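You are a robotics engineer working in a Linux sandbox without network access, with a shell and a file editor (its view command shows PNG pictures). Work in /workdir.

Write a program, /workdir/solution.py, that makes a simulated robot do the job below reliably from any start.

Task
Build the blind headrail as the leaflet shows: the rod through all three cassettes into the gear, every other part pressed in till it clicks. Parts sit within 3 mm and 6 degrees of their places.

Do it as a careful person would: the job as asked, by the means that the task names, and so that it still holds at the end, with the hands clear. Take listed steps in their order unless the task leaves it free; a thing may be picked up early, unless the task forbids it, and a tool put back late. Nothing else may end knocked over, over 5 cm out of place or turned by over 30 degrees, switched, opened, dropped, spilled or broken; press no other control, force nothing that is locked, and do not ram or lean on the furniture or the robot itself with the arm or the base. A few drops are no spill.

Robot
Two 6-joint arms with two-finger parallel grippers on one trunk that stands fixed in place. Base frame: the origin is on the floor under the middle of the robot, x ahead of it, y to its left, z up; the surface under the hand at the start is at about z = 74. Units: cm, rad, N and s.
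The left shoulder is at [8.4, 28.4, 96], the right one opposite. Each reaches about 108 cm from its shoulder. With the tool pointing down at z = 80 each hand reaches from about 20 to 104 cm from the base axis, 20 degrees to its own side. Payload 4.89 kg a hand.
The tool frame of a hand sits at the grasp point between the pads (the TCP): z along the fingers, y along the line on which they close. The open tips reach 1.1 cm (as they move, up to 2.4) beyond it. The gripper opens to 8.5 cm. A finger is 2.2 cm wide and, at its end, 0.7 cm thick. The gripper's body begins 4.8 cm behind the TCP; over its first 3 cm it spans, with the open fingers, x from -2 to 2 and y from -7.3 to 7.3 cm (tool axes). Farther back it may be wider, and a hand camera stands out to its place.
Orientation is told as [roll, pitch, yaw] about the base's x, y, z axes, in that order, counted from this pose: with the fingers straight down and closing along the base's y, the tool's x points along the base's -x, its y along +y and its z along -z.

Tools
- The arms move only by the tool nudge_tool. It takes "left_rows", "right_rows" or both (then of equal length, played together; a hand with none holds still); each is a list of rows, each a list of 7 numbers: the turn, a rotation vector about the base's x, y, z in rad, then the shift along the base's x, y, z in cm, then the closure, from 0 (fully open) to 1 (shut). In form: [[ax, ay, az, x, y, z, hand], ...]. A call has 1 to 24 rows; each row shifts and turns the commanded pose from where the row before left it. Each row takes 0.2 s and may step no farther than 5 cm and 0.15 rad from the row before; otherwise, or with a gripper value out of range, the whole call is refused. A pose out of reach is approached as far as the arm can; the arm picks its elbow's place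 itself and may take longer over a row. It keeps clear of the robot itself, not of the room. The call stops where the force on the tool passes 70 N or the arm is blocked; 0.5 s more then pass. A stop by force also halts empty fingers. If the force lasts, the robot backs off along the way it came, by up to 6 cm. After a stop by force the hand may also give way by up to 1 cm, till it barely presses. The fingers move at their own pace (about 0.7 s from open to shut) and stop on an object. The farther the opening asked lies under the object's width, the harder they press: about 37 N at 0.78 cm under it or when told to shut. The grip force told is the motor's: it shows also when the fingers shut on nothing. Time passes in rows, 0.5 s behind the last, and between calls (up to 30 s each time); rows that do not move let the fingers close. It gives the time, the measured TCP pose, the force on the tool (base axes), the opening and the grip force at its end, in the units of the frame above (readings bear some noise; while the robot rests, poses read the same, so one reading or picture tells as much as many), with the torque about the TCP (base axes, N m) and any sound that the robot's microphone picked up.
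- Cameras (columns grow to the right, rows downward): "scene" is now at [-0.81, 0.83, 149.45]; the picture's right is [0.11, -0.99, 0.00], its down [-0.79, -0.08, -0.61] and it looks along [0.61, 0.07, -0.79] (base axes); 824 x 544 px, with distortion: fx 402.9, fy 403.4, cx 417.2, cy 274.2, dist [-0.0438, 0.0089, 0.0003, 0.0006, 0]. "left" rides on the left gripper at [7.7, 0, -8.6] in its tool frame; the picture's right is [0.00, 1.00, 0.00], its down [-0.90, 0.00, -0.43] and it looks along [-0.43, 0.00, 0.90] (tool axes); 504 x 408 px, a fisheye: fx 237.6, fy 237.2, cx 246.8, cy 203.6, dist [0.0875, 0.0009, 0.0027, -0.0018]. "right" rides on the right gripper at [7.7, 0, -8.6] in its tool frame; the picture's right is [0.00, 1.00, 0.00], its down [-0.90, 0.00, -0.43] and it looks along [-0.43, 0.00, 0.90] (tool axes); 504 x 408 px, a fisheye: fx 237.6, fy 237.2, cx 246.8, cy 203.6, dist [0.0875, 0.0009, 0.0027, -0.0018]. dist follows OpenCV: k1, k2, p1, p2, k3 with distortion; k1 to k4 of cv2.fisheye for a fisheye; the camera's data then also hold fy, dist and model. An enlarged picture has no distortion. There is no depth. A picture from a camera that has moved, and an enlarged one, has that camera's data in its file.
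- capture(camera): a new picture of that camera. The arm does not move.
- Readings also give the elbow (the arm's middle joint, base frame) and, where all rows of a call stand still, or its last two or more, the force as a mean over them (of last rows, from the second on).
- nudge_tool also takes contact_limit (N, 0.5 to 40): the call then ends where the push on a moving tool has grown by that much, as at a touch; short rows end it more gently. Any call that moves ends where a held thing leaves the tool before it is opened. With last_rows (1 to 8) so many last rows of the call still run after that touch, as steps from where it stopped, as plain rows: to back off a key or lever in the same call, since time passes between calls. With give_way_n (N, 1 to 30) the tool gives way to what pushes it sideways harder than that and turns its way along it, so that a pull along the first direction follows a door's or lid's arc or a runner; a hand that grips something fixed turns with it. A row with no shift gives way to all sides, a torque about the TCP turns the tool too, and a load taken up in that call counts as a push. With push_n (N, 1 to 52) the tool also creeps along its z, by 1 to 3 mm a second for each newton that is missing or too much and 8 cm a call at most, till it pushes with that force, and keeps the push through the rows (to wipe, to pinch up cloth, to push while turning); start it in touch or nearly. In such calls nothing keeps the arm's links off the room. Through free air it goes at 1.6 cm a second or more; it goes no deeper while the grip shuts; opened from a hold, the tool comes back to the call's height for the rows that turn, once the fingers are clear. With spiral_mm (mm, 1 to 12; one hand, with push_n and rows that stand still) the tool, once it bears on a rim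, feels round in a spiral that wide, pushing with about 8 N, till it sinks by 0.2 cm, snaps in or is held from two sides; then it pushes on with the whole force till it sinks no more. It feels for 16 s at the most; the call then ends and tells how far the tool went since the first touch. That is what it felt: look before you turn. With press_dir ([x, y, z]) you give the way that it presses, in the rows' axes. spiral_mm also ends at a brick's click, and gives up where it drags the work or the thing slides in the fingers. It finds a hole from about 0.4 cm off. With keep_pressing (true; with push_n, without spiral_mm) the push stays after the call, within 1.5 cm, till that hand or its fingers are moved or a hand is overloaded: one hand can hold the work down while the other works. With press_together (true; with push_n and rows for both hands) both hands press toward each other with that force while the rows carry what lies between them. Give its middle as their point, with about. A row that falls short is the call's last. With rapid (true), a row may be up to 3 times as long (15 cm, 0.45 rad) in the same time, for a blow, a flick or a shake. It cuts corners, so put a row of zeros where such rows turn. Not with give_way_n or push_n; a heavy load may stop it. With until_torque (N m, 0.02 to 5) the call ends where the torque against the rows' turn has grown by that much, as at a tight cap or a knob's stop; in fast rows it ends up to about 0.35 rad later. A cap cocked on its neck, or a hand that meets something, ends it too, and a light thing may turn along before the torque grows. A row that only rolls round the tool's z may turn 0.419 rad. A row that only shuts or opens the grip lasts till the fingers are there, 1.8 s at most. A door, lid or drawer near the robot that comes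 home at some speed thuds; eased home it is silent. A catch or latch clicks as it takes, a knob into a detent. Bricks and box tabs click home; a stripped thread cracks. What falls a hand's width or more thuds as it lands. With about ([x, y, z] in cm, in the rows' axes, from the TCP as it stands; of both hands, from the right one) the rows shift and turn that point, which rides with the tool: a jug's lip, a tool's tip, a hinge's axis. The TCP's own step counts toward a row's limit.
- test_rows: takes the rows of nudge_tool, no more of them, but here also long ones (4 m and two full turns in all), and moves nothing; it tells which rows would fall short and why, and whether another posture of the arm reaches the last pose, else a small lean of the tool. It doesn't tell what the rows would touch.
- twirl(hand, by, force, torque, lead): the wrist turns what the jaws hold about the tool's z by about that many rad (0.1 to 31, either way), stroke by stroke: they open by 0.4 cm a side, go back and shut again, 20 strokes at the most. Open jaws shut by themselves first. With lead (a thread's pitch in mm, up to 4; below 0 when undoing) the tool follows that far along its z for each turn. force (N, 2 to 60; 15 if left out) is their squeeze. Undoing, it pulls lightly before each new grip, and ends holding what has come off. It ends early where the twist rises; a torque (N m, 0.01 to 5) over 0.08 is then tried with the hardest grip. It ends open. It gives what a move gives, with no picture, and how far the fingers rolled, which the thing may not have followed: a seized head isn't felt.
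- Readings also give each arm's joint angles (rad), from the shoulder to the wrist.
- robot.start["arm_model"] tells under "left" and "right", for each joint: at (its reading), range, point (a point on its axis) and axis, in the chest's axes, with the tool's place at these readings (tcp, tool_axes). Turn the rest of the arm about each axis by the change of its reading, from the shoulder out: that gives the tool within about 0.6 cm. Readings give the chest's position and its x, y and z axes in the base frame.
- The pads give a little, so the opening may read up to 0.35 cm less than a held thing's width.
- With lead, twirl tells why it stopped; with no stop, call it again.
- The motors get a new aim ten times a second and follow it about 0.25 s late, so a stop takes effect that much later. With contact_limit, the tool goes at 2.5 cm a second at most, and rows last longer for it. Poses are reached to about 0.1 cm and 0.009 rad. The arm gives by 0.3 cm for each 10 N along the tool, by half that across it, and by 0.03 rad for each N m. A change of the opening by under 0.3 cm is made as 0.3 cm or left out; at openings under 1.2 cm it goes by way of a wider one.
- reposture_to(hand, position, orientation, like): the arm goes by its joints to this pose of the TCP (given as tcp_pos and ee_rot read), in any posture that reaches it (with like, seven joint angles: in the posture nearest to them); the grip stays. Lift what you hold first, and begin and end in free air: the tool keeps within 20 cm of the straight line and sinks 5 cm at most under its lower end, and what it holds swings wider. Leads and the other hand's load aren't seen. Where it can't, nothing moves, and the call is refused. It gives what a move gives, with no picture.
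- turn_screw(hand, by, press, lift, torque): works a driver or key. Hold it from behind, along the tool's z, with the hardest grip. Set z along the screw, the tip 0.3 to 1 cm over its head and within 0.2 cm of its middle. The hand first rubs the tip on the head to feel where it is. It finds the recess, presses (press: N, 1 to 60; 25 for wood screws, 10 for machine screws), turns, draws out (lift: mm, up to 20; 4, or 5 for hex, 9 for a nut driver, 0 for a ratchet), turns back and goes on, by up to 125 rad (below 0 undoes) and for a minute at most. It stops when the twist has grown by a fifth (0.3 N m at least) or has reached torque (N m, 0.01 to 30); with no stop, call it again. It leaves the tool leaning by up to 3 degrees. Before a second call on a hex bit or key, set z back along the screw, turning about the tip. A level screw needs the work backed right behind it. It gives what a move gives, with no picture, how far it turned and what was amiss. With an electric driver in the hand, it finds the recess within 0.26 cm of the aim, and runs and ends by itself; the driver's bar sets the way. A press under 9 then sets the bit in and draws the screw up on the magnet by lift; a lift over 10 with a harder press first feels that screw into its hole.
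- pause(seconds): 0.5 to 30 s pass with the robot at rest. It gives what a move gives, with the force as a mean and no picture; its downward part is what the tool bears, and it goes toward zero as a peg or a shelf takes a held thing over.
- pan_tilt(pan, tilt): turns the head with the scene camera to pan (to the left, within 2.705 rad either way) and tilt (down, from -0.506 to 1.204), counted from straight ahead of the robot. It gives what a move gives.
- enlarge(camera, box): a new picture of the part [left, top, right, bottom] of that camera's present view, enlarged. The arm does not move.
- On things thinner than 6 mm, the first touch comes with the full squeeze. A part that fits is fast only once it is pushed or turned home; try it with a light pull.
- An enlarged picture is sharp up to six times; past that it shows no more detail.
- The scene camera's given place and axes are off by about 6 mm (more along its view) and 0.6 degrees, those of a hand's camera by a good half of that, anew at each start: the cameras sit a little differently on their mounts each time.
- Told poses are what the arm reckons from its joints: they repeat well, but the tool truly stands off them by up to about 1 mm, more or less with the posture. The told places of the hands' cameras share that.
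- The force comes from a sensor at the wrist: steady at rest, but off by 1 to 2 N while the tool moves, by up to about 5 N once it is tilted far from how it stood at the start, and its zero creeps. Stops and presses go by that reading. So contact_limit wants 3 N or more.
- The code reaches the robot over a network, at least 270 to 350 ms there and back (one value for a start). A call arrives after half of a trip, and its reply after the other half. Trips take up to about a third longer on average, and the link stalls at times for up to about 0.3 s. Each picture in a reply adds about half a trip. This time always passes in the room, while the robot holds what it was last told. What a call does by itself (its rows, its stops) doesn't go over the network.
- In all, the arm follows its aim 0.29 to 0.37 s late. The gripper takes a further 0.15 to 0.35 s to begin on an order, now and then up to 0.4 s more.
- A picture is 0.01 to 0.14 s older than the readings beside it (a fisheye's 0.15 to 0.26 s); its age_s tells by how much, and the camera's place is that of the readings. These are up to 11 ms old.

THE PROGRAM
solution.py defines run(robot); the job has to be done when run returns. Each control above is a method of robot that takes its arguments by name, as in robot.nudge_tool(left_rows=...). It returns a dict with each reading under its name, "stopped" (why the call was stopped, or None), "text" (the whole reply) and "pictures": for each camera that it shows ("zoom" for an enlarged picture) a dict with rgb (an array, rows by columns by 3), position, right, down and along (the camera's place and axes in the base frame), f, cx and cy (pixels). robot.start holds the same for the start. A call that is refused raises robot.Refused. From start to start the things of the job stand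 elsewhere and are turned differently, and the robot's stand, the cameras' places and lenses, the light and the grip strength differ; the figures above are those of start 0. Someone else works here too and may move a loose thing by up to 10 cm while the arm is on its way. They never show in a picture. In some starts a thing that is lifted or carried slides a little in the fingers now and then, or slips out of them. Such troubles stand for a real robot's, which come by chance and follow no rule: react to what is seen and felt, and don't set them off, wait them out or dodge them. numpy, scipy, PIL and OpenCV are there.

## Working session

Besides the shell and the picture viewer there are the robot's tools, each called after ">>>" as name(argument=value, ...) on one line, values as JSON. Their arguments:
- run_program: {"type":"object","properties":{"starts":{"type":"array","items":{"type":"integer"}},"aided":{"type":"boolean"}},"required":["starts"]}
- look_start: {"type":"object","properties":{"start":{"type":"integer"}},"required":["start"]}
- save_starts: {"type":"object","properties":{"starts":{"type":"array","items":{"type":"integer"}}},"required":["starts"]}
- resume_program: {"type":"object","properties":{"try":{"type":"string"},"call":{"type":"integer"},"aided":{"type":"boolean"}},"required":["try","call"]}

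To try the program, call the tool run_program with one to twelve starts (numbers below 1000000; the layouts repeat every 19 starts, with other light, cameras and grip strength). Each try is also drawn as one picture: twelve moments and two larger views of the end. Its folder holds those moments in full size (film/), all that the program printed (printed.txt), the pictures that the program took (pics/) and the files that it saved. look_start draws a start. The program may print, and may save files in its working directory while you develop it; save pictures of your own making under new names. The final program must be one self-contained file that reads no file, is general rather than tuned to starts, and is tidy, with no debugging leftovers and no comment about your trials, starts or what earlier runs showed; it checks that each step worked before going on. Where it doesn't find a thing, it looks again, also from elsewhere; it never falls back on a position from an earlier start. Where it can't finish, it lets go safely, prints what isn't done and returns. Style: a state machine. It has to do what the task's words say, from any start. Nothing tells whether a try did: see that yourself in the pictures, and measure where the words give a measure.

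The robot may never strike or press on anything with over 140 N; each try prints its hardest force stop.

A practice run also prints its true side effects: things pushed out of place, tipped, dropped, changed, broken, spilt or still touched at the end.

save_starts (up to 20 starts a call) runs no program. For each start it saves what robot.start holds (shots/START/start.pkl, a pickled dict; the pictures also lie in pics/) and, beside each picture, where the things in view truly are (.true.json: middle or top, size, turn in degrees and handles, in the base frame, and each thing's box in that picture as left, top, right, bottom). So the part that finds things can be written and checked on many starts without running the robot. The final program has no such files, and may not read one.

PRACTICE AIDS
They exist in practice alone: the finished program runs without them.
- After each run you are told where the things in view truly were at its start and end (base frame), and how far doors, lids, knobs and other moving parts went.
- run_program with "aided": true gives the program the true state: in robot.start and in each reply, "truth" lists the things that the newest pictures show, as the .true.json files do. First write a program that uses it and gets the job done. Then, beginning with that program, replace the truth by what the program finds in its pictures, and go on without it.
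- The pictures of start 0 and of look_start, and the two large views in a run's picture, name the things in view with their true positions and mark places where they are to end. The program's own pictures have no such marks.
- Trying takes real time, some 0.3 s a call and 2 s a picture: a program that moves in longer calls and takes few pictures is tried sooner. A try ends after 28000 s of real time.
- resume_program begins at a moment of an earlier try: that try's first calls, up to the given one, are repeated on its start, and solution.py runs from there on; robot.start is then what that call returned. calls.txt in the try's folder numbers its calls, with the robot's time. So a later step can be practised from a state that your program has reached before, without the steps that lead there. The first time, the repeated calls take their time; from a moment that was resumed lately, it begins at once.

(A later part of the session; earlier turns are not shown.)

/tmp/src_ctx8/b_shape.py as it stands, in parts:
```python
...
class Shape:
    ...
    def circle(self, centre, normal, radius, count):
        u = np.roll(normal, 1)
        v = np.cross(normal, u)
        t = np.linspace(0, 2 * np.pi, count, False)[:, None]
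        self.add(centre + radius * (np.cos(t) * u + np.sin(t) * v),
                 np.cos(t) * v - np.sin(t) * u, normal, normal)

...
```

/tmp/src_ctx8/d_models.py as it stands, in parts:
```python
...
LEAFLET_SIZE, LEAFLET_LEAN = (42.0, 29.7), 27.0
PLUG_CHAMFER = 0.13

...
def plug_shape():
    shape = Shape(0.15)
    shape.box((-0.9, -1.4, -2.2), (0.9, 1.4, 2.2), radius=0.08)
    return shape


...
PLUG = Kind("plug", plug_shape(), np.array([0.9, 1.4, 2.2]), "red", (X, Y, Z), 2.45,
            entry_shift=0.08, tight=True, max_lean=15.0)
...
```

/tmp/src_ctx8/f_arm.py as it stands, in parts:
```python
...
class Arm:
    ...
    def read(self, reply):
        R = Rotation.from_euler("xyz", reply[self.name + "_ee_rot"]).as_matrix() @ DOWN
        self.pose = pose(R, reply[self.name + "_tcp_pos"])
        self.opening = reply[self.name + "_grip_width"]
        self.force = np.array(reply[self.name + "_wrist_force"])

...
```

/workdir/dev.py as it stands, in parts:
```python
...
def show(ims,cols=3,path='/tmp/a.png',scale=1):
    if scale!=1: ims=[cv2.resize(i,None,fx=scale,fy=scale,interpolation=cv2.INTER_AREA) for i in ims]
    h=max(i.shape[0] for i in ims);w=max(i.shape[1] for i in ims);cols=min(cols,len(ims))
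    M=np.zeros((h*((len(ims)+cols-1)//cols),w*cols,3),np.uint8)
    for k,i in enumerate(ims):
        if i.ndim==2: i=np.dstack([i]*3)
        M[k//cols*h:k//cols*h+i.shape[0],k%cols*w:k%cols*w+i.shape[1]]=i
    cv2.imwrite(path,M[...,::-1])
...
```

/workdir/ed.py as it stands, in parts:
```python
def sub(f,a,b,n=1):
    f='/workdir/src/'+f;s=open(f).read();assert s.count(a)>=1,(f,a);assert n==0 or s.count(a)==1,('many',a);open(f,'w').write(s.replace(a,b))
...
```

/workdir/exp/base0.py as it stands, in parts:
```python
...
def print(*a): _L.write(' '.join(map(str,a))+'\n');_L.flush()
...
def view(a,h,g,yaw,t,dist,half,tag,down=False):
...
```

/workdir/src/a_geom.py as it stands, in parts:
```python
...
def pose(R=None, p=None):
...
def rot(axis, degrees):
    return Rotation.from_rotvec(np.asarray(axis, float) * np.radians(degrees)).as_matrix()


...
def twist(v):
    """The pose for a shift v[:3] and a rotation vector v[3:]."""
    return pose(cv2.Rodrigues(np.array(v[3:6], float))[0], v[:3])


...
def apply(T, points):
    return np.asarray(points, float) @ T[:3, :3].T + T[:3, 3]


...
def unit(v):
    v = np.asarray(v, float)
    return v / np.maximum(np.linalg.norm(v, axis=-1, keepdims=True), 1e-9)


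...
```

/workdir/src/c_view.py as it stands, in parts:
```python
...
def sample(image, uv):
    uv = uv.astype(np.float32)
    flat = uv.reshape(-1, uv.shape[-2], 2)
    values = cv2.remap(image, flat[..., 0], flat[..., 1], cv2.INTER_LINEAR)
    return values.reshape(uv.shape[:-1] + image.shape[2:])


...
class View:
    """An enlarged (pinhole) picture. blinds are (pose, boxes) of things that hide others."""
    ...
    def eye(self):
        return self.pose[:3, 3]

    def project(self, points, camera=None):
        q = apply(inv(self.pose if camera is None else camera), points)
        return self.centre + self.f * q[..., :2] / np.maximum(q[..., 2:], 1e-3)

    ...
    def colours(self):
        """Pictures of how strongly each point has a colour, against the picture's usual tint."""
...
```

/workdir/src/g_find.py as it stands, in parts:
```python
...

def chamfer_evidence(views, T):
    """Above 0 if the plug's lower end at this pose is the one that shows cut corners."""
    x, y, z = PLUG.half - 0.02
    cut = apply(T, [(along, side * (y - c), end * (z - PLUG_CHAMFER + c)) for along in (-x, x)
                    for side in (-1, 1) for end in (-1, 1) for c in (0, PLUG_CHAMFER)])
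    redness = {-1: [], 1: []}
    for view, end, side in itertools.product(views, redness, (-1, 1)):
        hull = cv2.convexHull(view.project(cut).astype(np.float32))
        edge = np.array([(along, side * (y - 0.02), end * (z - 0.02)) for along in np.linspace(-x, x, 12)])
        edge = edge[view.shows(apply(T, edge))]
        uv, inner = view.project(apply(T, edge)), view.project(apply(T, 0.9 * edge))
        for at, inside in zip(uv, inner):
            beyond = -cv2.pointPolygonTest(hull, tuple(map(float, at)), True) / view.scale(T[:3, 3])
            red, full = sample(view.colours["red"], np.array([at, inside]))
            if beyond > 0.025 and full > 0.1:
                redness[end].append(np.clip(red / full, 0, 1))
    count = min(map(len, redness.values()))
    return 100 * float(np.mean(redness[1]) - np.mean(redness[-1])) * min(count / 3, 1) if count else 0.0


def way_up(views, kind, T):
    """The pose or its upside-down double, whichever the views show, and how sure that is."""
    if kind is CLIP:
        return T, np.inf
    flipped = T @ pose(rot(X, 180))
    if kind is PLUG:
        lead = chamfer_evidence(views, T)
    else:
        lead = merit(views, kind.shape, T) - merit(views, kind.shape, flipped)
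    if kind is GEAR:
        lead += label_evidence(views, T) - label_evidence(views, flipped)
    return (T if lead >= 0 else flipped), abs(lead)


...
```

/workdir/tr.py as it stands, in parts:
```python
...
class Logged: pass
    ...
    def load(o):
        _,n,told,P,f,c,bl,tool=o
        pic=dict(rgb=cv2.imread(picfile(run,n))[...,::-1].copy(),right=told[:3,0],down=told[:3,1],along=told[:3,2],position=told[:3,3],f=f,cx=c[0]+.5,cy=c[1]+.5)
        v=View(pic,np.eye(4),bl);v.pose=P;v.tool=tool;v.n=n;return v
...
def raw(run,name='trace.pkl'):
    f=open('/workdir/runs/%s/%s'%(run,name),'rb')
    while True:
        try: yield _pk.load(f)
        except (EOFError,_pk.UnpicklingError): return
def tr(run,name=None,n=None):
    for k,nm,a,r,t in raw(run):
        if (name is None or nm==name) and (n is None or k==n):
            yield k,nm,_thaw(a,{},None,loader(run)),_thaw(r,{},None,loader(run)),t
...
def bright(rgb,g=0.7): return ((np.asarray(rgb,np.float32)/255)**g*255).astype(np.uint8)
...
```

View /tmp/a.png

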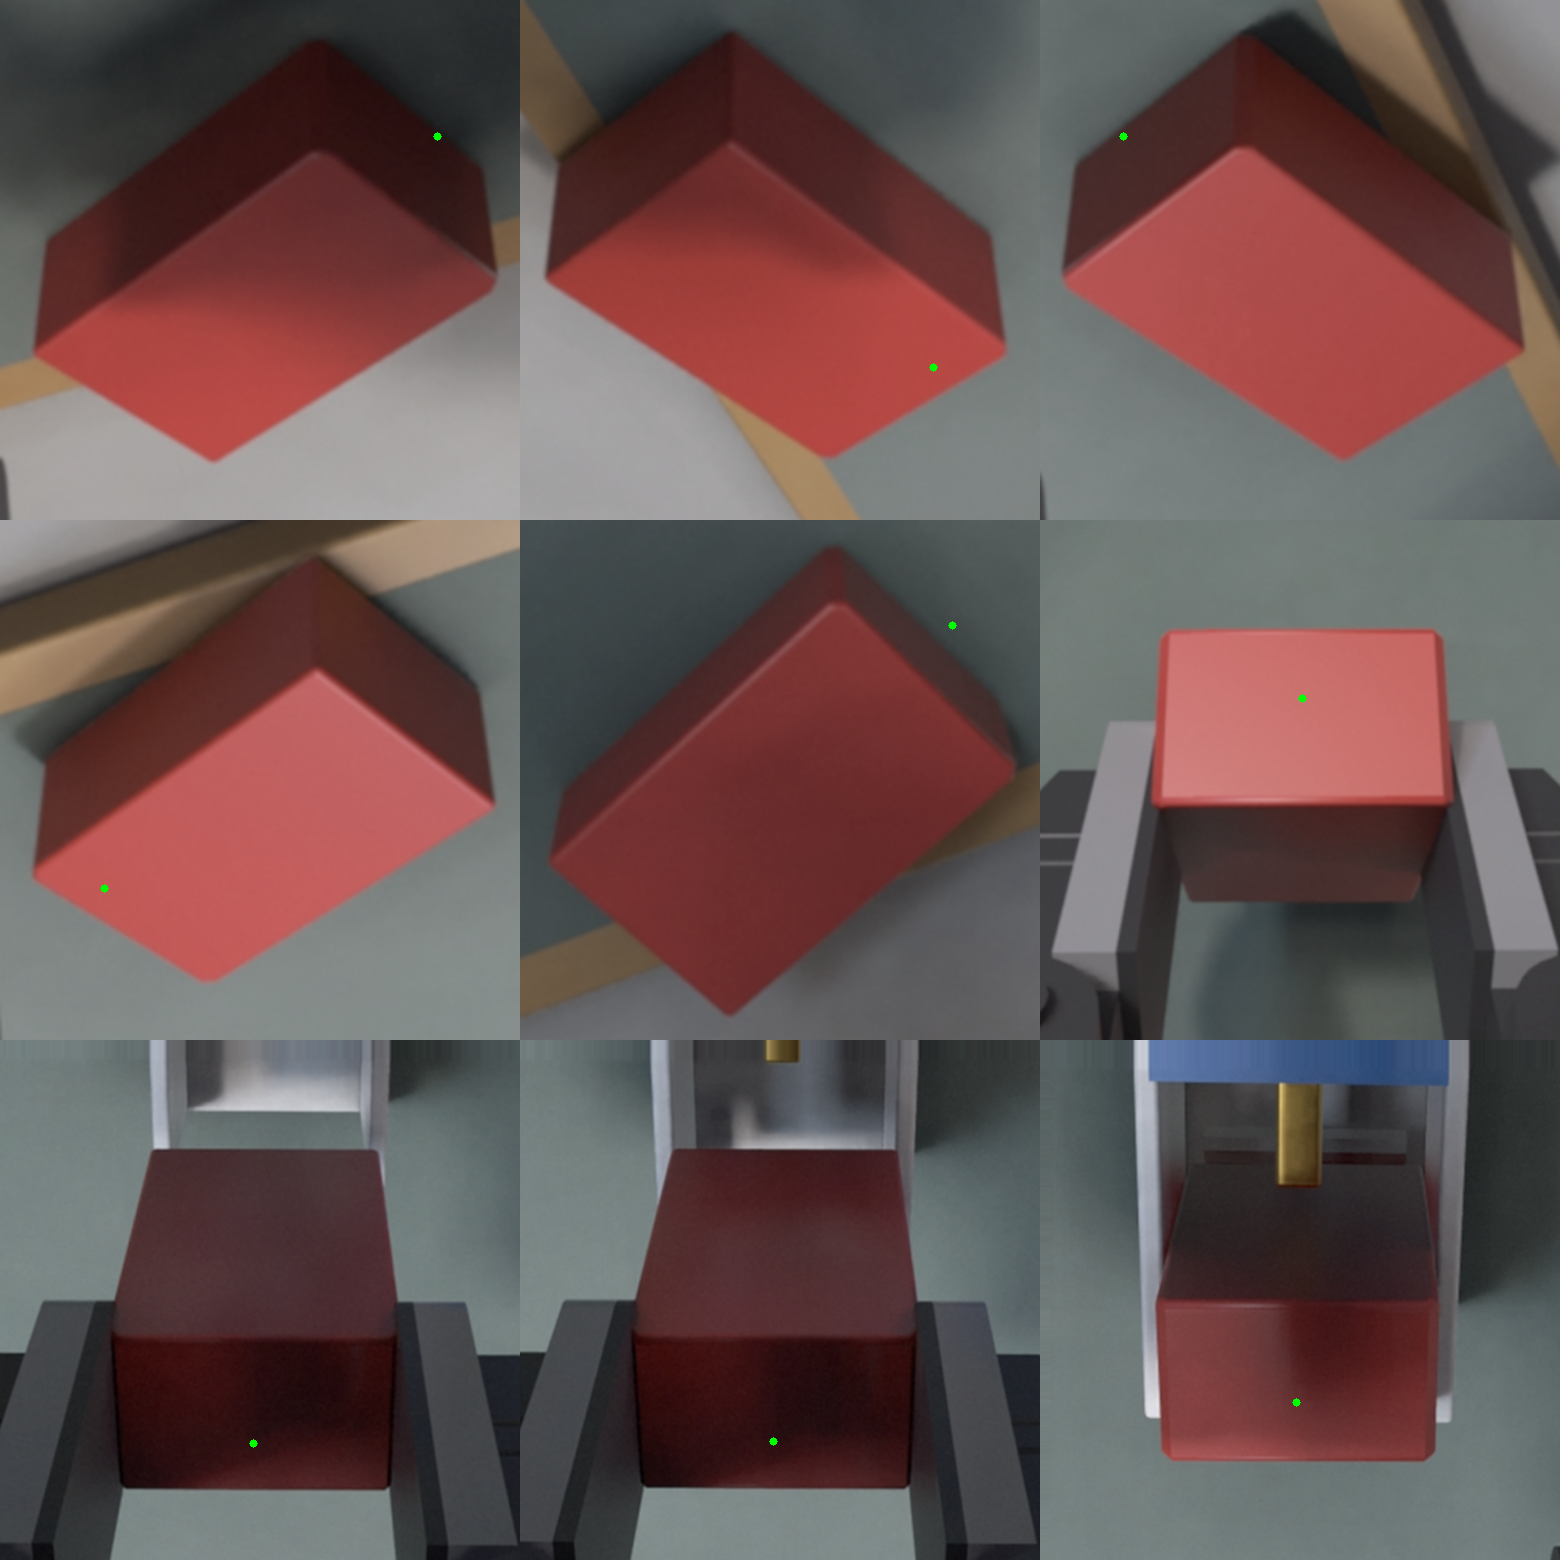

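```bash
cd /workdir && cat > /tmp/ch.py <<'EOF'
def plug_outline(view, T, chamfer):
    x, y, z = PLUG.half
    profile = [(y, z), (y, chamfer - z), (y - chamfer, -z)]
    points = [(end * x, side * b, c) for end in (-1, 1) for side in (-1, 1) for b, c in profile]
    uv = view.project(apply(T, np.array(points)))
    return uv[ConvexHull(uv).vertices], ConvexHull(uv).equations

def red_border(view, T):
    """Points of the picture at which the red of a plug at this pose ends."""
    corners_uv, _ = plug_outline(view, T, 0.0)
    reach = int(0.16 * view.scale(T[:3, 3])) + 2
    offsets = np.arange(-reach, reach + 0.1, 0.5)
    found = []
    for a, b in zip(corners_uv, np.roll(corners_uv, -1, 0)):
        normal = unit(b - a)[::-1] * (1, -1)
        for at in np.linspace(a, b, int(np.linalg.norm(b - a) / 2) + 1, endpoint=False):
            line = at + offsets[:, None] * normal
            if not ((line > 1) & (line < view.size - 2)).all(): continue
            red = sample(view.colours["red"], line)
            inside, outside = red[:4].mean(), red[-4:].mean()
            if inside < 0.25 or outside > 0.35 * inside: continue
            half = (red > (inside + outside) / 2).sum()
            slope = np.linalg.norm(np.gradient(sample(view.smooth, line), axis=0), axis=1)
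            w = (slope * (np.abs(np.arange(len(line)) - half) < 7)) ** 3
            found.append(w @ line / w.sum())
    return np.array(found).reshape(-1, 2)

def outline_misfit(view, border, T, chamfer=0.13, full=False):
    scale=view.scale(T[:3, 3])
    def misses(v):
        sides = plug_outline(view, T @ twist(v[:6] * (0.2, 0.2, 0.2, 0.03, 0.03, 0.03)), chamfer)[1]
        return np.concatenate([((border @ sides[:, :2].T + sides[:, 2]).max(1) / scale - 0.03 * v[6]) / 0.012, v])
    r = least_squares(misses, np.zeros(7), loss="cauchy", diff_step=None, max_nfev=20)
    return r if full else r.cost

def ev(view,T,c=0.13):
    border=red_border(view,T)
    if len(border)<40: return 0.,len(border),0
    a,b=[outline_misfit(view,border,P,c) for P in (T,T@pose(rot(X,180)))]
    return b-a,len(border),min(a,b)
EOF
cat > /tmp/t48.py <<'EOF'
exec(open('/workdir/tr.py').read())
from scipy.spatial import ConvexHull
exec(open('/tmp/ch.py').read())
import sys,time
data=[]
for s in range(206,213):
    run='030_start%d'%s;sign=-1 if s==212 else 1
    W=[x for x in raw(run) if x[1]=='way_up' and x[2][2][1]==('@shared','PLUG')]
    k,nm,a,r,t=list(tr(run,'way_up',W[-1][0]))[-1]
    for v in a[0]: data.append((run,'insp',v.n,sign,r[0]))
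    for k,nm,a,r,t in raw(run):
        if nm in('find_held','find_again') and a[2][1]==('@shared','plug'): data.append((run,nm,k,sign,r))
    for d in data:
        if d[0]!=run: continue
        if d[1]=='insp': v=[v for v in list(tr(run,'way_up',W[-1][0]))[-1][2][0] if v.n==d[2]][0]
        else: v=[x for x in tr(run,d[1],d[2])][-1][2][0]
        t0=time.time();e=ev(v,d[4]);
        print(run[-3:],d[1],d[2],'scale %.0f'%v.scale(d[4][:3,3]),'old %4.0f'%(sign*chamfer_evidence([v],d[4])),'new %6.1f n %d cost %.0f'%(sign*e[0],e[1],e[2]),'%.1fs'%(time.time()-t0))
EOF
python3 /tmp/t48.py; head -30 src/a_geom.py
```

```text
206 insp 403 scale 55 old   45 new   98.7 n 419 cost 58 0.1s
206 insp 406 scale 67 old   74 new   27.4 n 507 cost 24 0.1s
206 find_again 409 scale 66 old   17 new   37.6 n 504 cost 44 0.1s
206 find_held 417 scale 64 old   24 new   15.3 n 449 cost 181 0.1s
206 find_again 500 scale 69 old   11 new   33.6 n 521 cost 32 0.1s
206 find_held 508 scale 65 old    0 new   37.1 n 403 cost 143 0.1s
206 find_again 516 scale 81 old    0 new   46.2 n 510 cost 63 0.1s
206 find_held 523 scale 72 old    0 new   19.5 n 484 cost 85 0.1s
206 find_held 526 scale 72 old    0 new   22.6 n 485 cost 88 0.1s
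206 find_held 546 scale 81 old    0 new   10.6 n 365 cost 115 0.1s
207 insp 444 scale 50 old   42 new   67.2 n 349 cost 82 0.1s
207 insp 447 scale 68 old   77 new   26.4 n 520 cost 28 0.1s
207 find_again 451 scale 68 old   29 new   59.3 n 515 cost 38 0.1s
207 find_held 459 scale 66 old   12 new   -7.1 n 462 cost 184 0.1s
207 find_again 467 scale 68 old   27 new   49.0 n 513 cost 36 0.1s
207 find_held 475 scale 66 old   18 new   -4.9 n 462 cost 182 0.1s
207 find_again 483 scale 67 old   25 new   51.5 n 508 cost 35 0.1s
207 find_held 491 scale 66 old   19 new   -9.3 n 461 cost 182 0.1s
207 find_again 499 scale 68 old   26 new   51.3 n 516 cost 36 0.1s
207 find_held 507 scale 65 old   25 new   -5.0 n 462 cost 186 0.1s
207 find_again 516 scale 74 old   16 new   43.2 n 510 cost 40 0.1s
207 find_held 524 scale 74 old    0 new   36.7 n 444 cost 92 0.1s
207 find_again 533 scale 83 old    0 new   36.9 n 515 cost 63 0.1s
207 find_held 541 scale 73 old    0 new    8.4 n 495 cost 91 0.1s
207 find_held 544 scale 73 old    0 new    4.8 n 491 cost 91 0.1s
207 find_held 564 scale 82 old    0 new   18.3 n 337 cost 58 0.1s
208 insp 427 scale 59 old   52 new   99.5 n 444 cost 63 0.1s
208 insp 430 scale 70 old   74 new   32.2 n 534 cost 21 0.1s
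208 find_again 433 scale 70 old   17 new   44.7 n 531 cost 82 0.1s
208 find_held 441 scale 70 old   13 new    7.8 n 487 cost 197 0.1s
208 find_again 524 scale 72 old    5 new   23.8 n 550 cost 33 0.1s
208 find_held 532 scale 69 old    0 new   33.2 n 424 cost 148 0.1s
208 find_again 540 scale 86 old    0 new   53.9 n 542 cost 52 0.1s
208 find_held 547 scale 77 old    0 new   23.9 n 533 cost 88 0.1s
208 find_held 550 scale 77 old    0 new   28.2 n 531 cost 91 0.1s
208 find_held 570 scale 85 old    0 new    5.7 n 371 cost 104 0.1s
209 insp 367 scale 47 old    6 new   31.1 n 353 cost 100 0.1s
209 insp 370 scale 68 old   22 new   52.5 n 515 cost 29 0.1s
209 find_again 373 scale 68 old   18 new   43.9 n 513 cost 47 0.1s
209 find_held 381 scale 66 old   21 new   26.0 n 495 cost 195 0.1s
209 find_again 464 scale 70 old   10 new   35.4 n 532 cost 33 0.1s
209 find_held 472 scale 66 old    0 new   38.8 n 397 cost 112 0.1s
209 find_again 480 scale 82 old    0 new   47.5 n 514 cost 58 0.1s
209 find_held 487 scale 73 old    0 new   10.3 n 485 cost 86 0.1s
209 find_held 490 scale 73 old    0 new   13.5 n 494 cost 80 0.1s
209 find_held 510 scale 83 old   -9 new    8.9 n 372 cost 118 0.1s
210 insp 563 scale 48 old    8 new   76.5 n 361 cost 67 0.1s
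210 insp 566 scale 48 old   65 new   89.6 n 366 cost 60 0.1s
210 insp 569 scale 48 old    6 new   39.5 n 370 cost 41 0.1s
210 insp 572 scale 48 old   16 new   59.7 n 370 cost 55 0.1s
210 find_again 576 scale 78 old    0 new   42.4 n 506 cost 21 0.1s
210 find_held 584 scale 74 old    0 new    1.9 n 354 cost 79 0.1s
210 find_again 593 scale 83 old    0 new   50.8 n 520 cost 88 0.1s
210 find_held 601 scale 73 old    0 new    9.5 n 487 cost 94 0.1s
210 find_held 604 scale 73 old    0 new   13.6 n 494 cost 103 0.1s
210 find_held 624 scale 83 old    0 new    8.9 n 370 cost 112 0.1s
211 insp 464 scale 54 old    7 new  114.3 n 409 cost 38 0.1s
211 insp 467 scale 68 old   99 new   23.1 n 496 cost 25 0.1s
211 find_again 471 scale 68 old   12 new   24.0 n 511 cost 53 0.1s
211 find_held 481 scale 64 old   21 new   11.0 n 397 cost 154 0.1s
211 find_again 492 scale 78 old    2 new   49.8 n 509 cost 18 0.1s
211 find_held 503 scale 75 old    0 new   18.0 n 403 cost 76 0.1s
211 find_again 513 scale 83 old   -1 new   44.7 n 520 cost 43 0.1s
211 find_held 522 scale 73 old    0 new   -2.8 n 502 cost 98 0.1s
211 find_held 525 scale 73 old    0 new  -13.5 n 503 cost 107 0.1s
211 find_held 545 scale 83 old   -6 new   -7.7 n 395 cost 172 0.1s
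212 insp 488 scale 49 old    6 new   80.0 n 373 cost 45 0.1s
212 insp 491 scale 49 old   -4 new   89.2 n 367 cost 53 0.1s
212 insp 495 scale 49 old  -46 new   66.6 n 369 cost 54 0.1s
212 insp 499 scale 49 old  -31 new    9.7 n 371 cost 107 0.1s
212 insp 503 scale 50 old   21 new   46.3 n 383 cost 36 0.1s
212 find_again 507 scale 77 old   19 new  -32.5 n 500 cost 31 0.1s
212 find_held 515 scale 72 old   -0 new  -15.7 n 404 cost 97 0.1s
212 find_again 525 scale 80 old   -0 new  -38.4 n 502 cost 48 0.1s
212 find_held 533 scale 69 old   -0 new   35.2 n 460 cost 131 0.1s
212 find_held 536 scale 73 old   -0 new   36.4 n 483 cost 133 0.1s
212 find_held 558 scale 80 old   -0 new    9.5 n 326 cost 64 0.1s
212 find_held 578 scale 81 old   -0 new    7.1 n 335 cost 83 0.1s
212 find_held 598 scale 80 old   -0 new    7.1 n 333 cost 89 0.1s
"""Builds the blind headrail: gear, three cassettes, rod, plug and two clips, in the leaflet's order.

Things are found by fitting the edges of simple models to the pictures. Each part is looked at,
turned upright if need be, lowered into its seat and pressed till it clicks. The rod is threaded by
one hand while the other holds the channel. After any trouble the hands get clear, the bench is
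surveyed anew and the step is taken up again.
"""
import enum
import functools
import itertools
from dataclasses import dataclass

import cv2
import numpy as np
from scipy.optimize import least_squares
from scipy.spatial.transform import Rotation

# ----------------------------------------------------------------------------------------------
# Geometry. A pose is a 4 x 4 matrix; lengths are in cm.
# ----------------------------------------------------------------------------------------------

X, Y, Z = np.eye(3)


def pose(R=None, p=None):
    T = np.eye(4)
    if R is not None:
        T[:3, :3] = R
    if p is not None:
        T[:3, 3] = p
```

```bash
cd /workdir && cat > /tmp/t49.py <<'EOF'
exec(open('/workdir/tr.py').read())
from scipy.spatial import ConvexHull
exec(open('/tmp/ch.py').read())
import pickle
data=[]
for s in range(206,213):
    run='030_start%d'%s;flip=pose(rot(X,180)) if s==212 else np.eye(4)
    W=[x for x in raw(run) if x[1]=='way_up' and x[2][2][1]==('@shared','PLUG')]
    k,nm,a,r,t=list(tr(run,'way_up',W[-1][0]))[-1]
    for v in a[0]: data.append((s,'insp',v.n,v,r[0]@flip))
    for k,nm,a,r,t in raw(run):
        if nm in('find_held','find_again') and a[2][1]==('@shared','plug'): data.append((s,nm,k,[x for x in tr(run,nm,k)][-1][2][0],r@flip))
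pickle.dump([(s,nm,k,dict(rgb=np.array(v.rgb),right=v.pose[:3,0],down=v.pose[:3,1],along=v.pose[:3,2],position=v.pose[:3,3],f=v.f,cx=v.centre[0]+.5,cy=v.centre[1]+.5),v.blinds,T) for s,nm,k,v,T in data],open('/workdir/exp/plugs.pkl','wb'))
def z(v,T,half=2.7,size=780):
    uv=v.project(T[:3,3]).astype(int);h=int(half*v.scale(T[:3,3]))
    im=cv2.resize(cv2.getRectSubPix(bright(v.rgb,.7),(2*h,2*h),tuple(map(float,uv))),(size,size),interpolation=cv2.INTER_CUBIC)
    f=lambda q:((q-uv)*size/(2*h)+size/2-.5)
    for p in f(red_border(v,T)): cv2.circle(im,tuple(int(16*c) for c in p),12,(0,255,255),-1,cv2.LINE_AA,4)
    cv2.circle(im,tuple(map(int,f(v.project(apply(T,2.6*Z))))),4,(0,255,0),-1)
    return im
show([z(v,T) for s,nm,k,v,T in data if (s,k) in ((212,507),(212,525),(206,409),(206,516))],2)
EOF
python3 /tmp/t49.py
```

```text
(no output)
```

View /tmp/a.png

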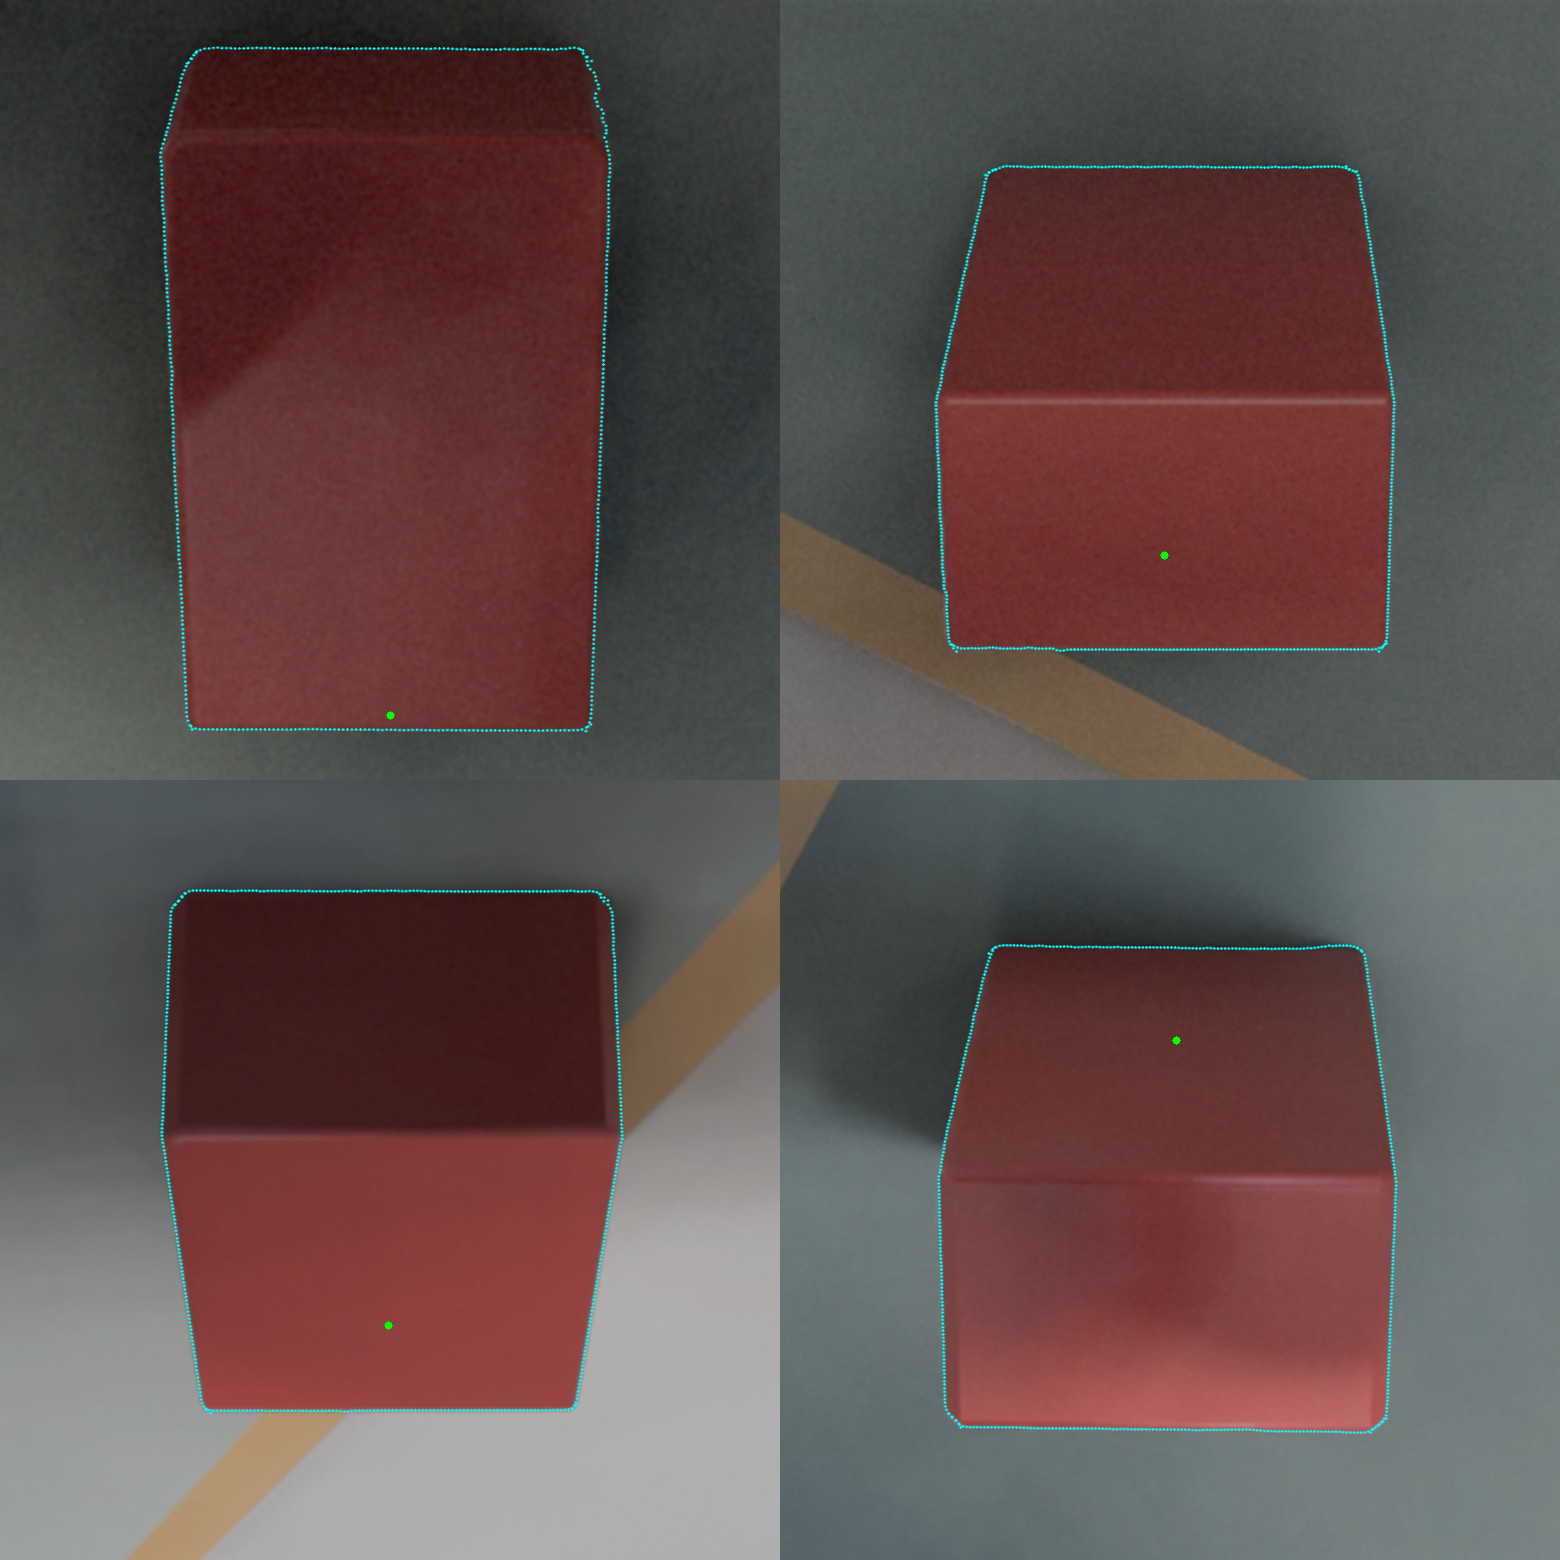

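```bash
cd /workdir && cat > /tmp/t50.py <<'EOF'
exec(open('/workdir/tr.py').read())
from scipy.spatial import ConvexHull
exec(open('/tmp/ch.py').read())
import pickle
np.set_printoptions(precision=3,suppress=True,linewidth=160)
D=[(s,nm,k,View(p,np.eye(4),b),T) for s,nm,k,p,b,T in pickle.load(open('/workdir/exp/plugs.pkl','rb'))]
def sd(view,T,border,half,rho,cb,ct):
    x,y,z=np.array(half)-rho
    prof=[(y,z-ct),(y-ct,z),(y,cb-z),(y-cb,-z)]
    P=apply(T,np.array([(e*x,s*b,c) for e in(-1,1) for s in(-1,1) for b,c in prof]))
    uv=view.project(P);H=ConvexHull(uv);A=uv[H.vertices];B=np.roll(A,-1,0)
    sc=np.array([view.scale(p) for p in P[H.vertices]])
    d=B-A;t=np.clip(((border[:,None]-A)*d).sum(2)/(d*d).sum(1),0,1)
    dist=np.linalg.norm(border[:,None]-A-t[...,None]*d,axis=2);j=dist.argmin(1);i=np.arange(len(j))
    s=sc[j]*(1-t[i,j])+np.roll(sc,-1)[j]*t[i,j]
    return np.sign((border@H.equations[:,:2].T+H.equations[:,2]).max(1))*dist[i,j]/s-rho
if __name__=='__main__':
  for s,nm,k,v,T in D:
    if nm=='find_held': continue
    b=red_border(v,T)
    def f(p): return np.concatenate([sd(v,T@twist(p[:6]*(0.2,0.2,0.2,0.03,0.03,0.03)),b,PLUG.half+0.02*p[6:9],0.08+0.02*p[9],abs(0.06+0.1*p[10]),abs(0.06+0.1*p[11]))/0.01,p])
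    r=least_squares(f,np.zeros(12),loss='soft_l1');p=r.x
    print(s,nm,k,'cost %.0f'%r.cost,PLUG.half+0.02*p[6:9],'rho %.3f cb %.3f ct %.3f'%(0.08+0.02*p[9],abs(0.06+0.1*p[10]),abs(0.06+0.1*p[11])))
EOF
python3 /tmp/t50.py
```

```text
206 insp 403 cost 32 [0.903 1.401 2.19 ] rho 0.077 cb 0.078 ct 0.006
206 insp 406 cost 15 [0.9   1.406 2.192] rho 0.085 cb 0.068 ct 0.000
206 find_again 409 cost 38 [0.91  1.402 2.187] rho 0.078 cb 0.078 ct 0.003
206 find_again 500 cost 31 [0.904 1.407 2.196] rho 0.080 cb 0.067 ct 0.009
206 find_again 516 cost 43 [0.894 1.394 2.214] rho 0.092 cb 0.058 ct 0.000
207 insp 444 cost 146 [0.899 1.394 2.182] rho 0.086 cb 0.077 ct 0.012
207 insp 447 cost 20 [0.9   1.406 2.19 ] rho 0.076 cb 0.069 ct 0.000
207 find_again 451 cost 46 [0.903 1.398 2.193] rho 0.089 cb 0.088 ct 0.000
207 find_again 467 cost 34 [0.918 1.402 2.181] rho 0.074 cb 0.085 ct 0.004
207 find_again 483 cost 35 [0.914 1.402 2.183] rho 0.078 cb 0.090 ct 0.002
207 find_again 499 cost 33 [0.952 1.402 2.168] rho 0.076 cb 0.074 ct 0.005
207 find_again 516 cost 54 [0.91  1.389 2.196] rho 0.071 cb 0.069 ct 0.006
207 find_again 533 cost 62 [0.896 1.399 2.203] rho 0.081 cb 0.077 ct 0.000
208 insp 427 cost 35 [0.905 1.406 2.19 ] rho 0.084 cb 0.079 ct 0.001
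208 insp 430 cost 19 [0.9   1.404 2.194] rho 0.088 cb 0.068 ct 0.000
208 find_again 433 cost 167 [0.929 1.37  2.128] rho 0.082 cb 0.080 ct 0.000
208 find_again 524 cost 30 [0.905 1.406 2.197] rho 0.089 cb 0.062 ct 0.009
208 find_again 540 cost 28 [0.895 1.401 2.205] rho 0.083 cb 0.075 ct 0.000
209 insp 367 cost 228 [0.906 1.359 2.127] rho 0.073 cb 0.063 ct 0.017
209 insp 370 cost 16 [0.904 1.405 2.194] rho 0.087 cb 0.078 ct 0.000
209 find_again 373 cost 75 [0.974 1.394 2.152] rho 0.073 cb 0.074 ct 0.000
209 find_again 464 cost 27 [0.905 1.409 2.197] rho 0.083 cb 0.068 ct 0.011
209 find_again 480 cost 38 [0.894 1.401 2.204] rho 0.083 cb 0.076 ct 0.000
210 insp 563 cost 53 [0.903 1.401 2.188] rho 0.081 cb 0.074 ct 0.004
210 insp 566 cost 80 [0.901 1.404 2.184] rho 0.082 cb 0.103 ct 0.015
210 insp 569 cost 50 [0.898 1.405 2.189] rho 0.087 cb 0.070 ct 0.004
210 insp 572 cost 84 [0.914 1.404 2.186] rho 0.074 cb 0.088 ct 0.000
210 find_again 576 cost 14 [0.903 1.403 2.188] rho 0.074 cb 0.076 ct 0.031
210 find_again 593 cost 96 [0.896 1.4   2.204] rho 0.083 cb 0.084 ct 0.000
211 insp 464 cost 24 [0.909 1.4   2.186] rho 0.081 cb 0.084 ct 0.001
211 insp 467 cost 14 [0.9   1.406 2.191] rho 0.085 cb 0.067 ct 0.004
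211 find_again 471 cost 38 [0.89  1.402 2.195] rho 0.079 cb 0.079 ct 0.005
211 find_again 492 cost 13 [0.911 1.409 2.177] rho 0.062 cb 0.082 ct 0.000
211 find_again 513 cost 28 [0.899 1.397 2.205] rho 0.085 cb 0.074 ct 0.000
212 insp 488 cost 14 [0.896 1.407 2.203] rho 0.092 cb 0.077 ct 0.011
212 insp 491 cost 62 [0.914 1.395 2.186] rho 0.085 cb 0.076 ct 0.007
212 insp 495 cost 34 [0.913 1.399 2.19 ] rho 0.087 cb 0.055 ct 0.000
212 insp 499 cost 85 [0.907 1.39  2.191] rho 0.071 cb 0.088 ct 0.072
212 insp 503 cost 36 [0.883 1.407 2.2  ] rho 0.092 cb 0.061 ct 0.012
212 find_again 507 cost 13 [0.893 1.401 2.206] rho 0.087 cb 0.066 ct 0.000
212 find_again 525 cost 41 [0.898 1.397 2.208] rho 0.100 cb 0.060 ct 0.000
```

```bash
cd /workdir && cat > /tmp/e2.py <<'EOF'
exec(open('/workdir/ed.py').read())
s=open('/workdir/src/g_find.py').read()
a=s.index('def chamfer_evidence');b=s.index('def way_up')
s=s[:a]+'''def plug_hull(view, T):
    """The outline of a plug in a picture. Its edges are round, and two at its lower end are cut."""
    x, y, z = PLUG.half - PLUG_ROUNDING
    profile = [(y, z), (y, PLUG_CHAMFER - z), (y - PLUG_CHAMFER, -z)]
    core = apply(T, [(end * x, side * b, c) for end in (-1, 1) for side in (-1, 1) for b, c in profile])
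    turns = np.arange(16) * np.pi / 8
    ring = PLUG_ROUNDING * np.column_stack([np.cos(turns), np.sin(turns)]) @ view.pose[:3, :2].T
    return ConvexHull(view.project(core[:, None] + ring).reshape(-1, 2))


def red_border(view, T):
    """The points of a picture at which the red of a plug at this pose ends."""
    hull, reach = plug_hull(view, T), int(0.16 * view.scale(T[:3, 3])) + 2
    offsets, found = np.arange(-reach, reach + 0.1, 0.5), []
    for (a, b), side in zip(hull.points[hull.simplices], hull.equations):
        for at in np.linspace(a, b, int(np.linalg.norm(b - a) / 2) + 2)[1:]:
            line = at + offsets[:, None] * side[:2]
            red = sample(view.colours["red"], line)
            inside, outside = red[:4].mean(), red[-4:].mean()
            if inside > 0.25 and outside < 0.35 * inside and ((line > 1) & (line < view.size - 2)).all():
                near = np.abs(np.arange(len(line)) - (red > (inside + outside) / 2).sum()) < 7
                weights = near * np.linalg.norm(np.gradient(sample(view.smooth, line), axis=0), axis=1) ** 3
                found.append(weights @ line / weights.sum())
    return np.reshape(found, (-1, 2))


def chamfer_evidence(view, T):
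    """Above 0 if the plug's outline fits this pose better than its upside-down double."""
    border, scale = red_border(view, T), view.scale(T[:3, 3])

    def misses(v, start):
        sides = plug_hull(view, start @ twist(v[:6] * np.repeat([0.2, 0.03], 3))).equations
        outside = (border @ sides[:, :2].T + sides[:, 2]).max(1) / scale
        return np.concatenate([(outside - 0.03 * v[6]) / 0.015, v])

    upright, flipped = (least_squares(misses, np.zeros(7), loss="cauchy", max_nfev=25, args=(start,)).cost
                        for start in (T, T @ pose(rot(X, 180))))
    return flipped - upright


'''+s[b:]
s=s.replace('lead = chamfer_evidence(views, T)','lead = sum(chamfer_evidence(view, T) for view in views)')
open('/workdir/src/g_find.py','w').write(s)
sub('d_models.py','PLUG_CHAMFER = 0.13','PLUG_ROUNDING, PLUG_CHAMFER = 0.08, 0.075')
sub('d_models.py','(0.9, 1.4, 2.2), radius=0.08)','(0.9, 1.4, 2.2), radius=PLUG_ROUNDING)')
sub('a_geom.py','from scipy.spatial.transform','from scipy.spatial import ConvexHull\nfrom scipy.spatial.transform')
EOF
python3 /tmp/e2.py && ./build.sh && cat > /tmp/t51.py <<'EOF'
exec(open('/workdir/tr.py').read())
import pickle,time
D=[(s,nm,k,View(p,np.eye(4),b),T) for s,nm,k,p,b,T in pickle.load(open('/workdir/exp/plugs.pkl','rb'))]
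rng=np.random.default_rng(0)
for s,nm,k,v,T in D:
    t0=time.time();e=chamfer_evidence(v,T);dt=time.time()-t0
    P=[chamfer_evidence(v,T@twist(rng.normal(size=6)*np.repeat([.04,.012],3))) for _ in range(4)]
    print(s,nm,k,'%.0f'%e,'flipped %.0f'%chamfer_evidence(v,T@pose(rot(X,180))),np.round(P).astype(int),'%.1fs'%dt)
EOF
python3 /tmp/t51.py
```

```text
206 insp 403 86 flipped -88 [86 84 83 84] 0.1s
206 insp 406 34 flipped -32 [32 33 34 33] 0.1s
206 find_again 409 40 flipped -43 [36 41 44 33] 0.1s
206 find_held 417 28 flipped -37 [29 31 25 28] 0.1s
206 find_again 500 33 flipped -35 [31 34 33 30] 0.1s
206 find_held 508 23 flipped -23 [29 26 35 32] 0.1s
206 find_again 516 11 flipped -12 [14 11 12 11] 0.1s
206 find_held 523 -0 flipped 2 [-11  -7   1  -6] 0.1s
206 find_held 526 2 flipped 1 [-6  1 -3 -4] 0.1s
206 find_held 546 10 flipped -10 [10  9 10  6] 0.1s
207 insp 444 62 flipped -61 [62 61 62 62] 0.1s
207 insp 447 30 flipped -27 [29 22 23 13] 0.1s
207 find_again 451 46 flipped -49 [42 43 37 45] 0.1s
207 find_held 459 19 flipped -21 [21 16 19 19] 0.1s
207 find_again 467 47 flipped -51 [45 45 45 49] 0.1s
207 find_held 475 14 flipped -19 [18 14 12 11] 0.1s
207 find_again 483 47 flipped -51 [44 49 50 41] 0.1s
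207 find_held 491 15 flipped -17 [13 13 16 13] 0.1s
207 find_again 499 46 flipped -51 [47 50 47 51] 0.1s
207 find_held 507 16 flipped -20 [16 15 13 17] 0.1s
207 find_again 516 8 flipped -10 [ 7 10  9  6] 0.1s
207 find_held 524 14 flipped -15 [15 14 19 13] 0.1s
207 find_again 533 14 flipped -15 [12 16 13 13] 0.1s
207 find_held 541 -6 flipped 8 [-12 -12  -1  -6] 0.1s
207 find_held 544 -8 flipped 10 [ -4  -7  -7 -11] 0.1s
207 find_held 564 7 flipped -7 [4 7 6 7] 0.1s
208 insp 427 90 flipped -92 [89 91 91 89] 0.1s
208 insp 430 34 flipped -35 [30 36 33 31] 0.1s
208 find_again 433 42 flipped -45 [38 39 46 37] 0.1s
208 find_held 441 35 flipped -36 [27 32 35 35] 0.1s
208 find_again 524 30 flipped -23 [30 29 20 20] 0.1s
208 find_held 532 22 flipped -24 [19 17 29 19] 0.1s
208 find_again 540 14 flipped -15 [14 15 14 13] 0.1s
208 find_held 547 8 flipped -6 [11  9  8 11] 0.1s
208 find_held 550 8 flipped -6 [10  9  7 10] 0.1s
208 find_held 570 8 flipped -8 [8 9 8 7] 0.1s
209 insp 367 40 flipped -42 [38 40 38 37] 0.1s
209 insp 370 51 flipped -48 [48 53 43 50] 0.1s
209 find_again 373 40 flipped -42 [38 34 39 29] 0.1s
209 find_held 381 31 flipped -32 [24 30 26 33] 0.1s
209 find_again 464 36 flipped -32 [33 29 36 28] 0.1s
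209 find_held 472 32 flipped -35 [33 31 33 33] 0.1s
209 find_again 480 14 flipped -16 [14 13 13 15] 0.1s
209 find_held 487 3 flipped -0 [ 8  5  4 13] 0.1s
209 find_held 490 -0 flipped 2 [ 6  7 -1  4] 0.1s
209 find_held 510 9 flipped -9 [ 8  8 10  9] 0.1s
210 insp 563 72 flipped -72 [70 69 72 72] 0.1s
210 insp 566 60 flipped -61 [59 60 59 56] 0.1s
210 insp 569 36 flipped -36 [38 32 35 38] 0.1s
210 insp 572 46 flipped -48 [44 45 46 46] 0.1s
210 find_again 576 9 flipped -7 [5 2 8 5] 0.1s
210 find_held 584 6 flipped -6 [5 5 6 6] 0.1s
210 find_again 593 15 flipped -17 [16 17 16 14] 0.1s
210 find_held 601 -7 flipped 10 [  1  -6 -11 -20] 0.1s
210 find_held 604 -6 flipped 7 [-1 -2 -6 -6] 0.1s
210 find_held 624 9 flipped -8 [10  8  9  9] 0.1s
211 insp 464 86 flipped -87 [85 85 87 87] 0.1s
211 insp 467 28 flipped -23 [28 15 24 22] 0.1s
211 find_again 471 34 flipped -38 [32 37 39 36] 0.1s
211 find_held 481 24 flipped -32 [24 24 24 28] 0.1s
211 find_again 492 14 flipped -13 [11  6  9  8] 0.1s
211 find_held 503 8 flipped -7 [10  7  7  7] 0.1s
211 find_again 513 13 flipped -14 [13 10 11 13] 0.1s
211 find_held 522 -8 flipped 15 [ -7  -7  -3 -16] 0.1s
211 find_held 525 -9 flipped 12 [-19 -10 -14  -4] 0.1s
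211 find_held 545 7 flipped -6 [ 8 11  7  8] 0.1s
212 insp 488 71 flipped -71 [69 70 70 67] 0.1s
212 insp 491 62 flipped -64 [61 66 61 62] 0.1s
212 insp 495 53 flipped -55 [53 54 54 55] 0.1s
212 insp 499 -0 flipped -1 [ 5  5 -7 -1] 0.1s
212 insp 503 33 flipped -33 [34 36 34 33] 0.1s
212 find_again 507 14 flipped -17 [11 11 12 14] 0.1s
212 find_held 515 5 flipped -8 [4 2 7 4] 0.1s
212 find_again 525 11 flipped -15 [10 13 10 14] 0.1s
212 find_held 533 15 flipped -11 [ 6 17 16 17] 0.1s
212 find_held 536 22 flipped -16 [30 29 13 26] 0.1s
212 find_held 558 5 flipped -5 [6 5 5 5] 0.1s
212 find_held 578 4 flipped -4 [3 5 4 4] 0.1s
212 find_held 598 3 flipped -3 [3 3 4 2] 0.1s
```

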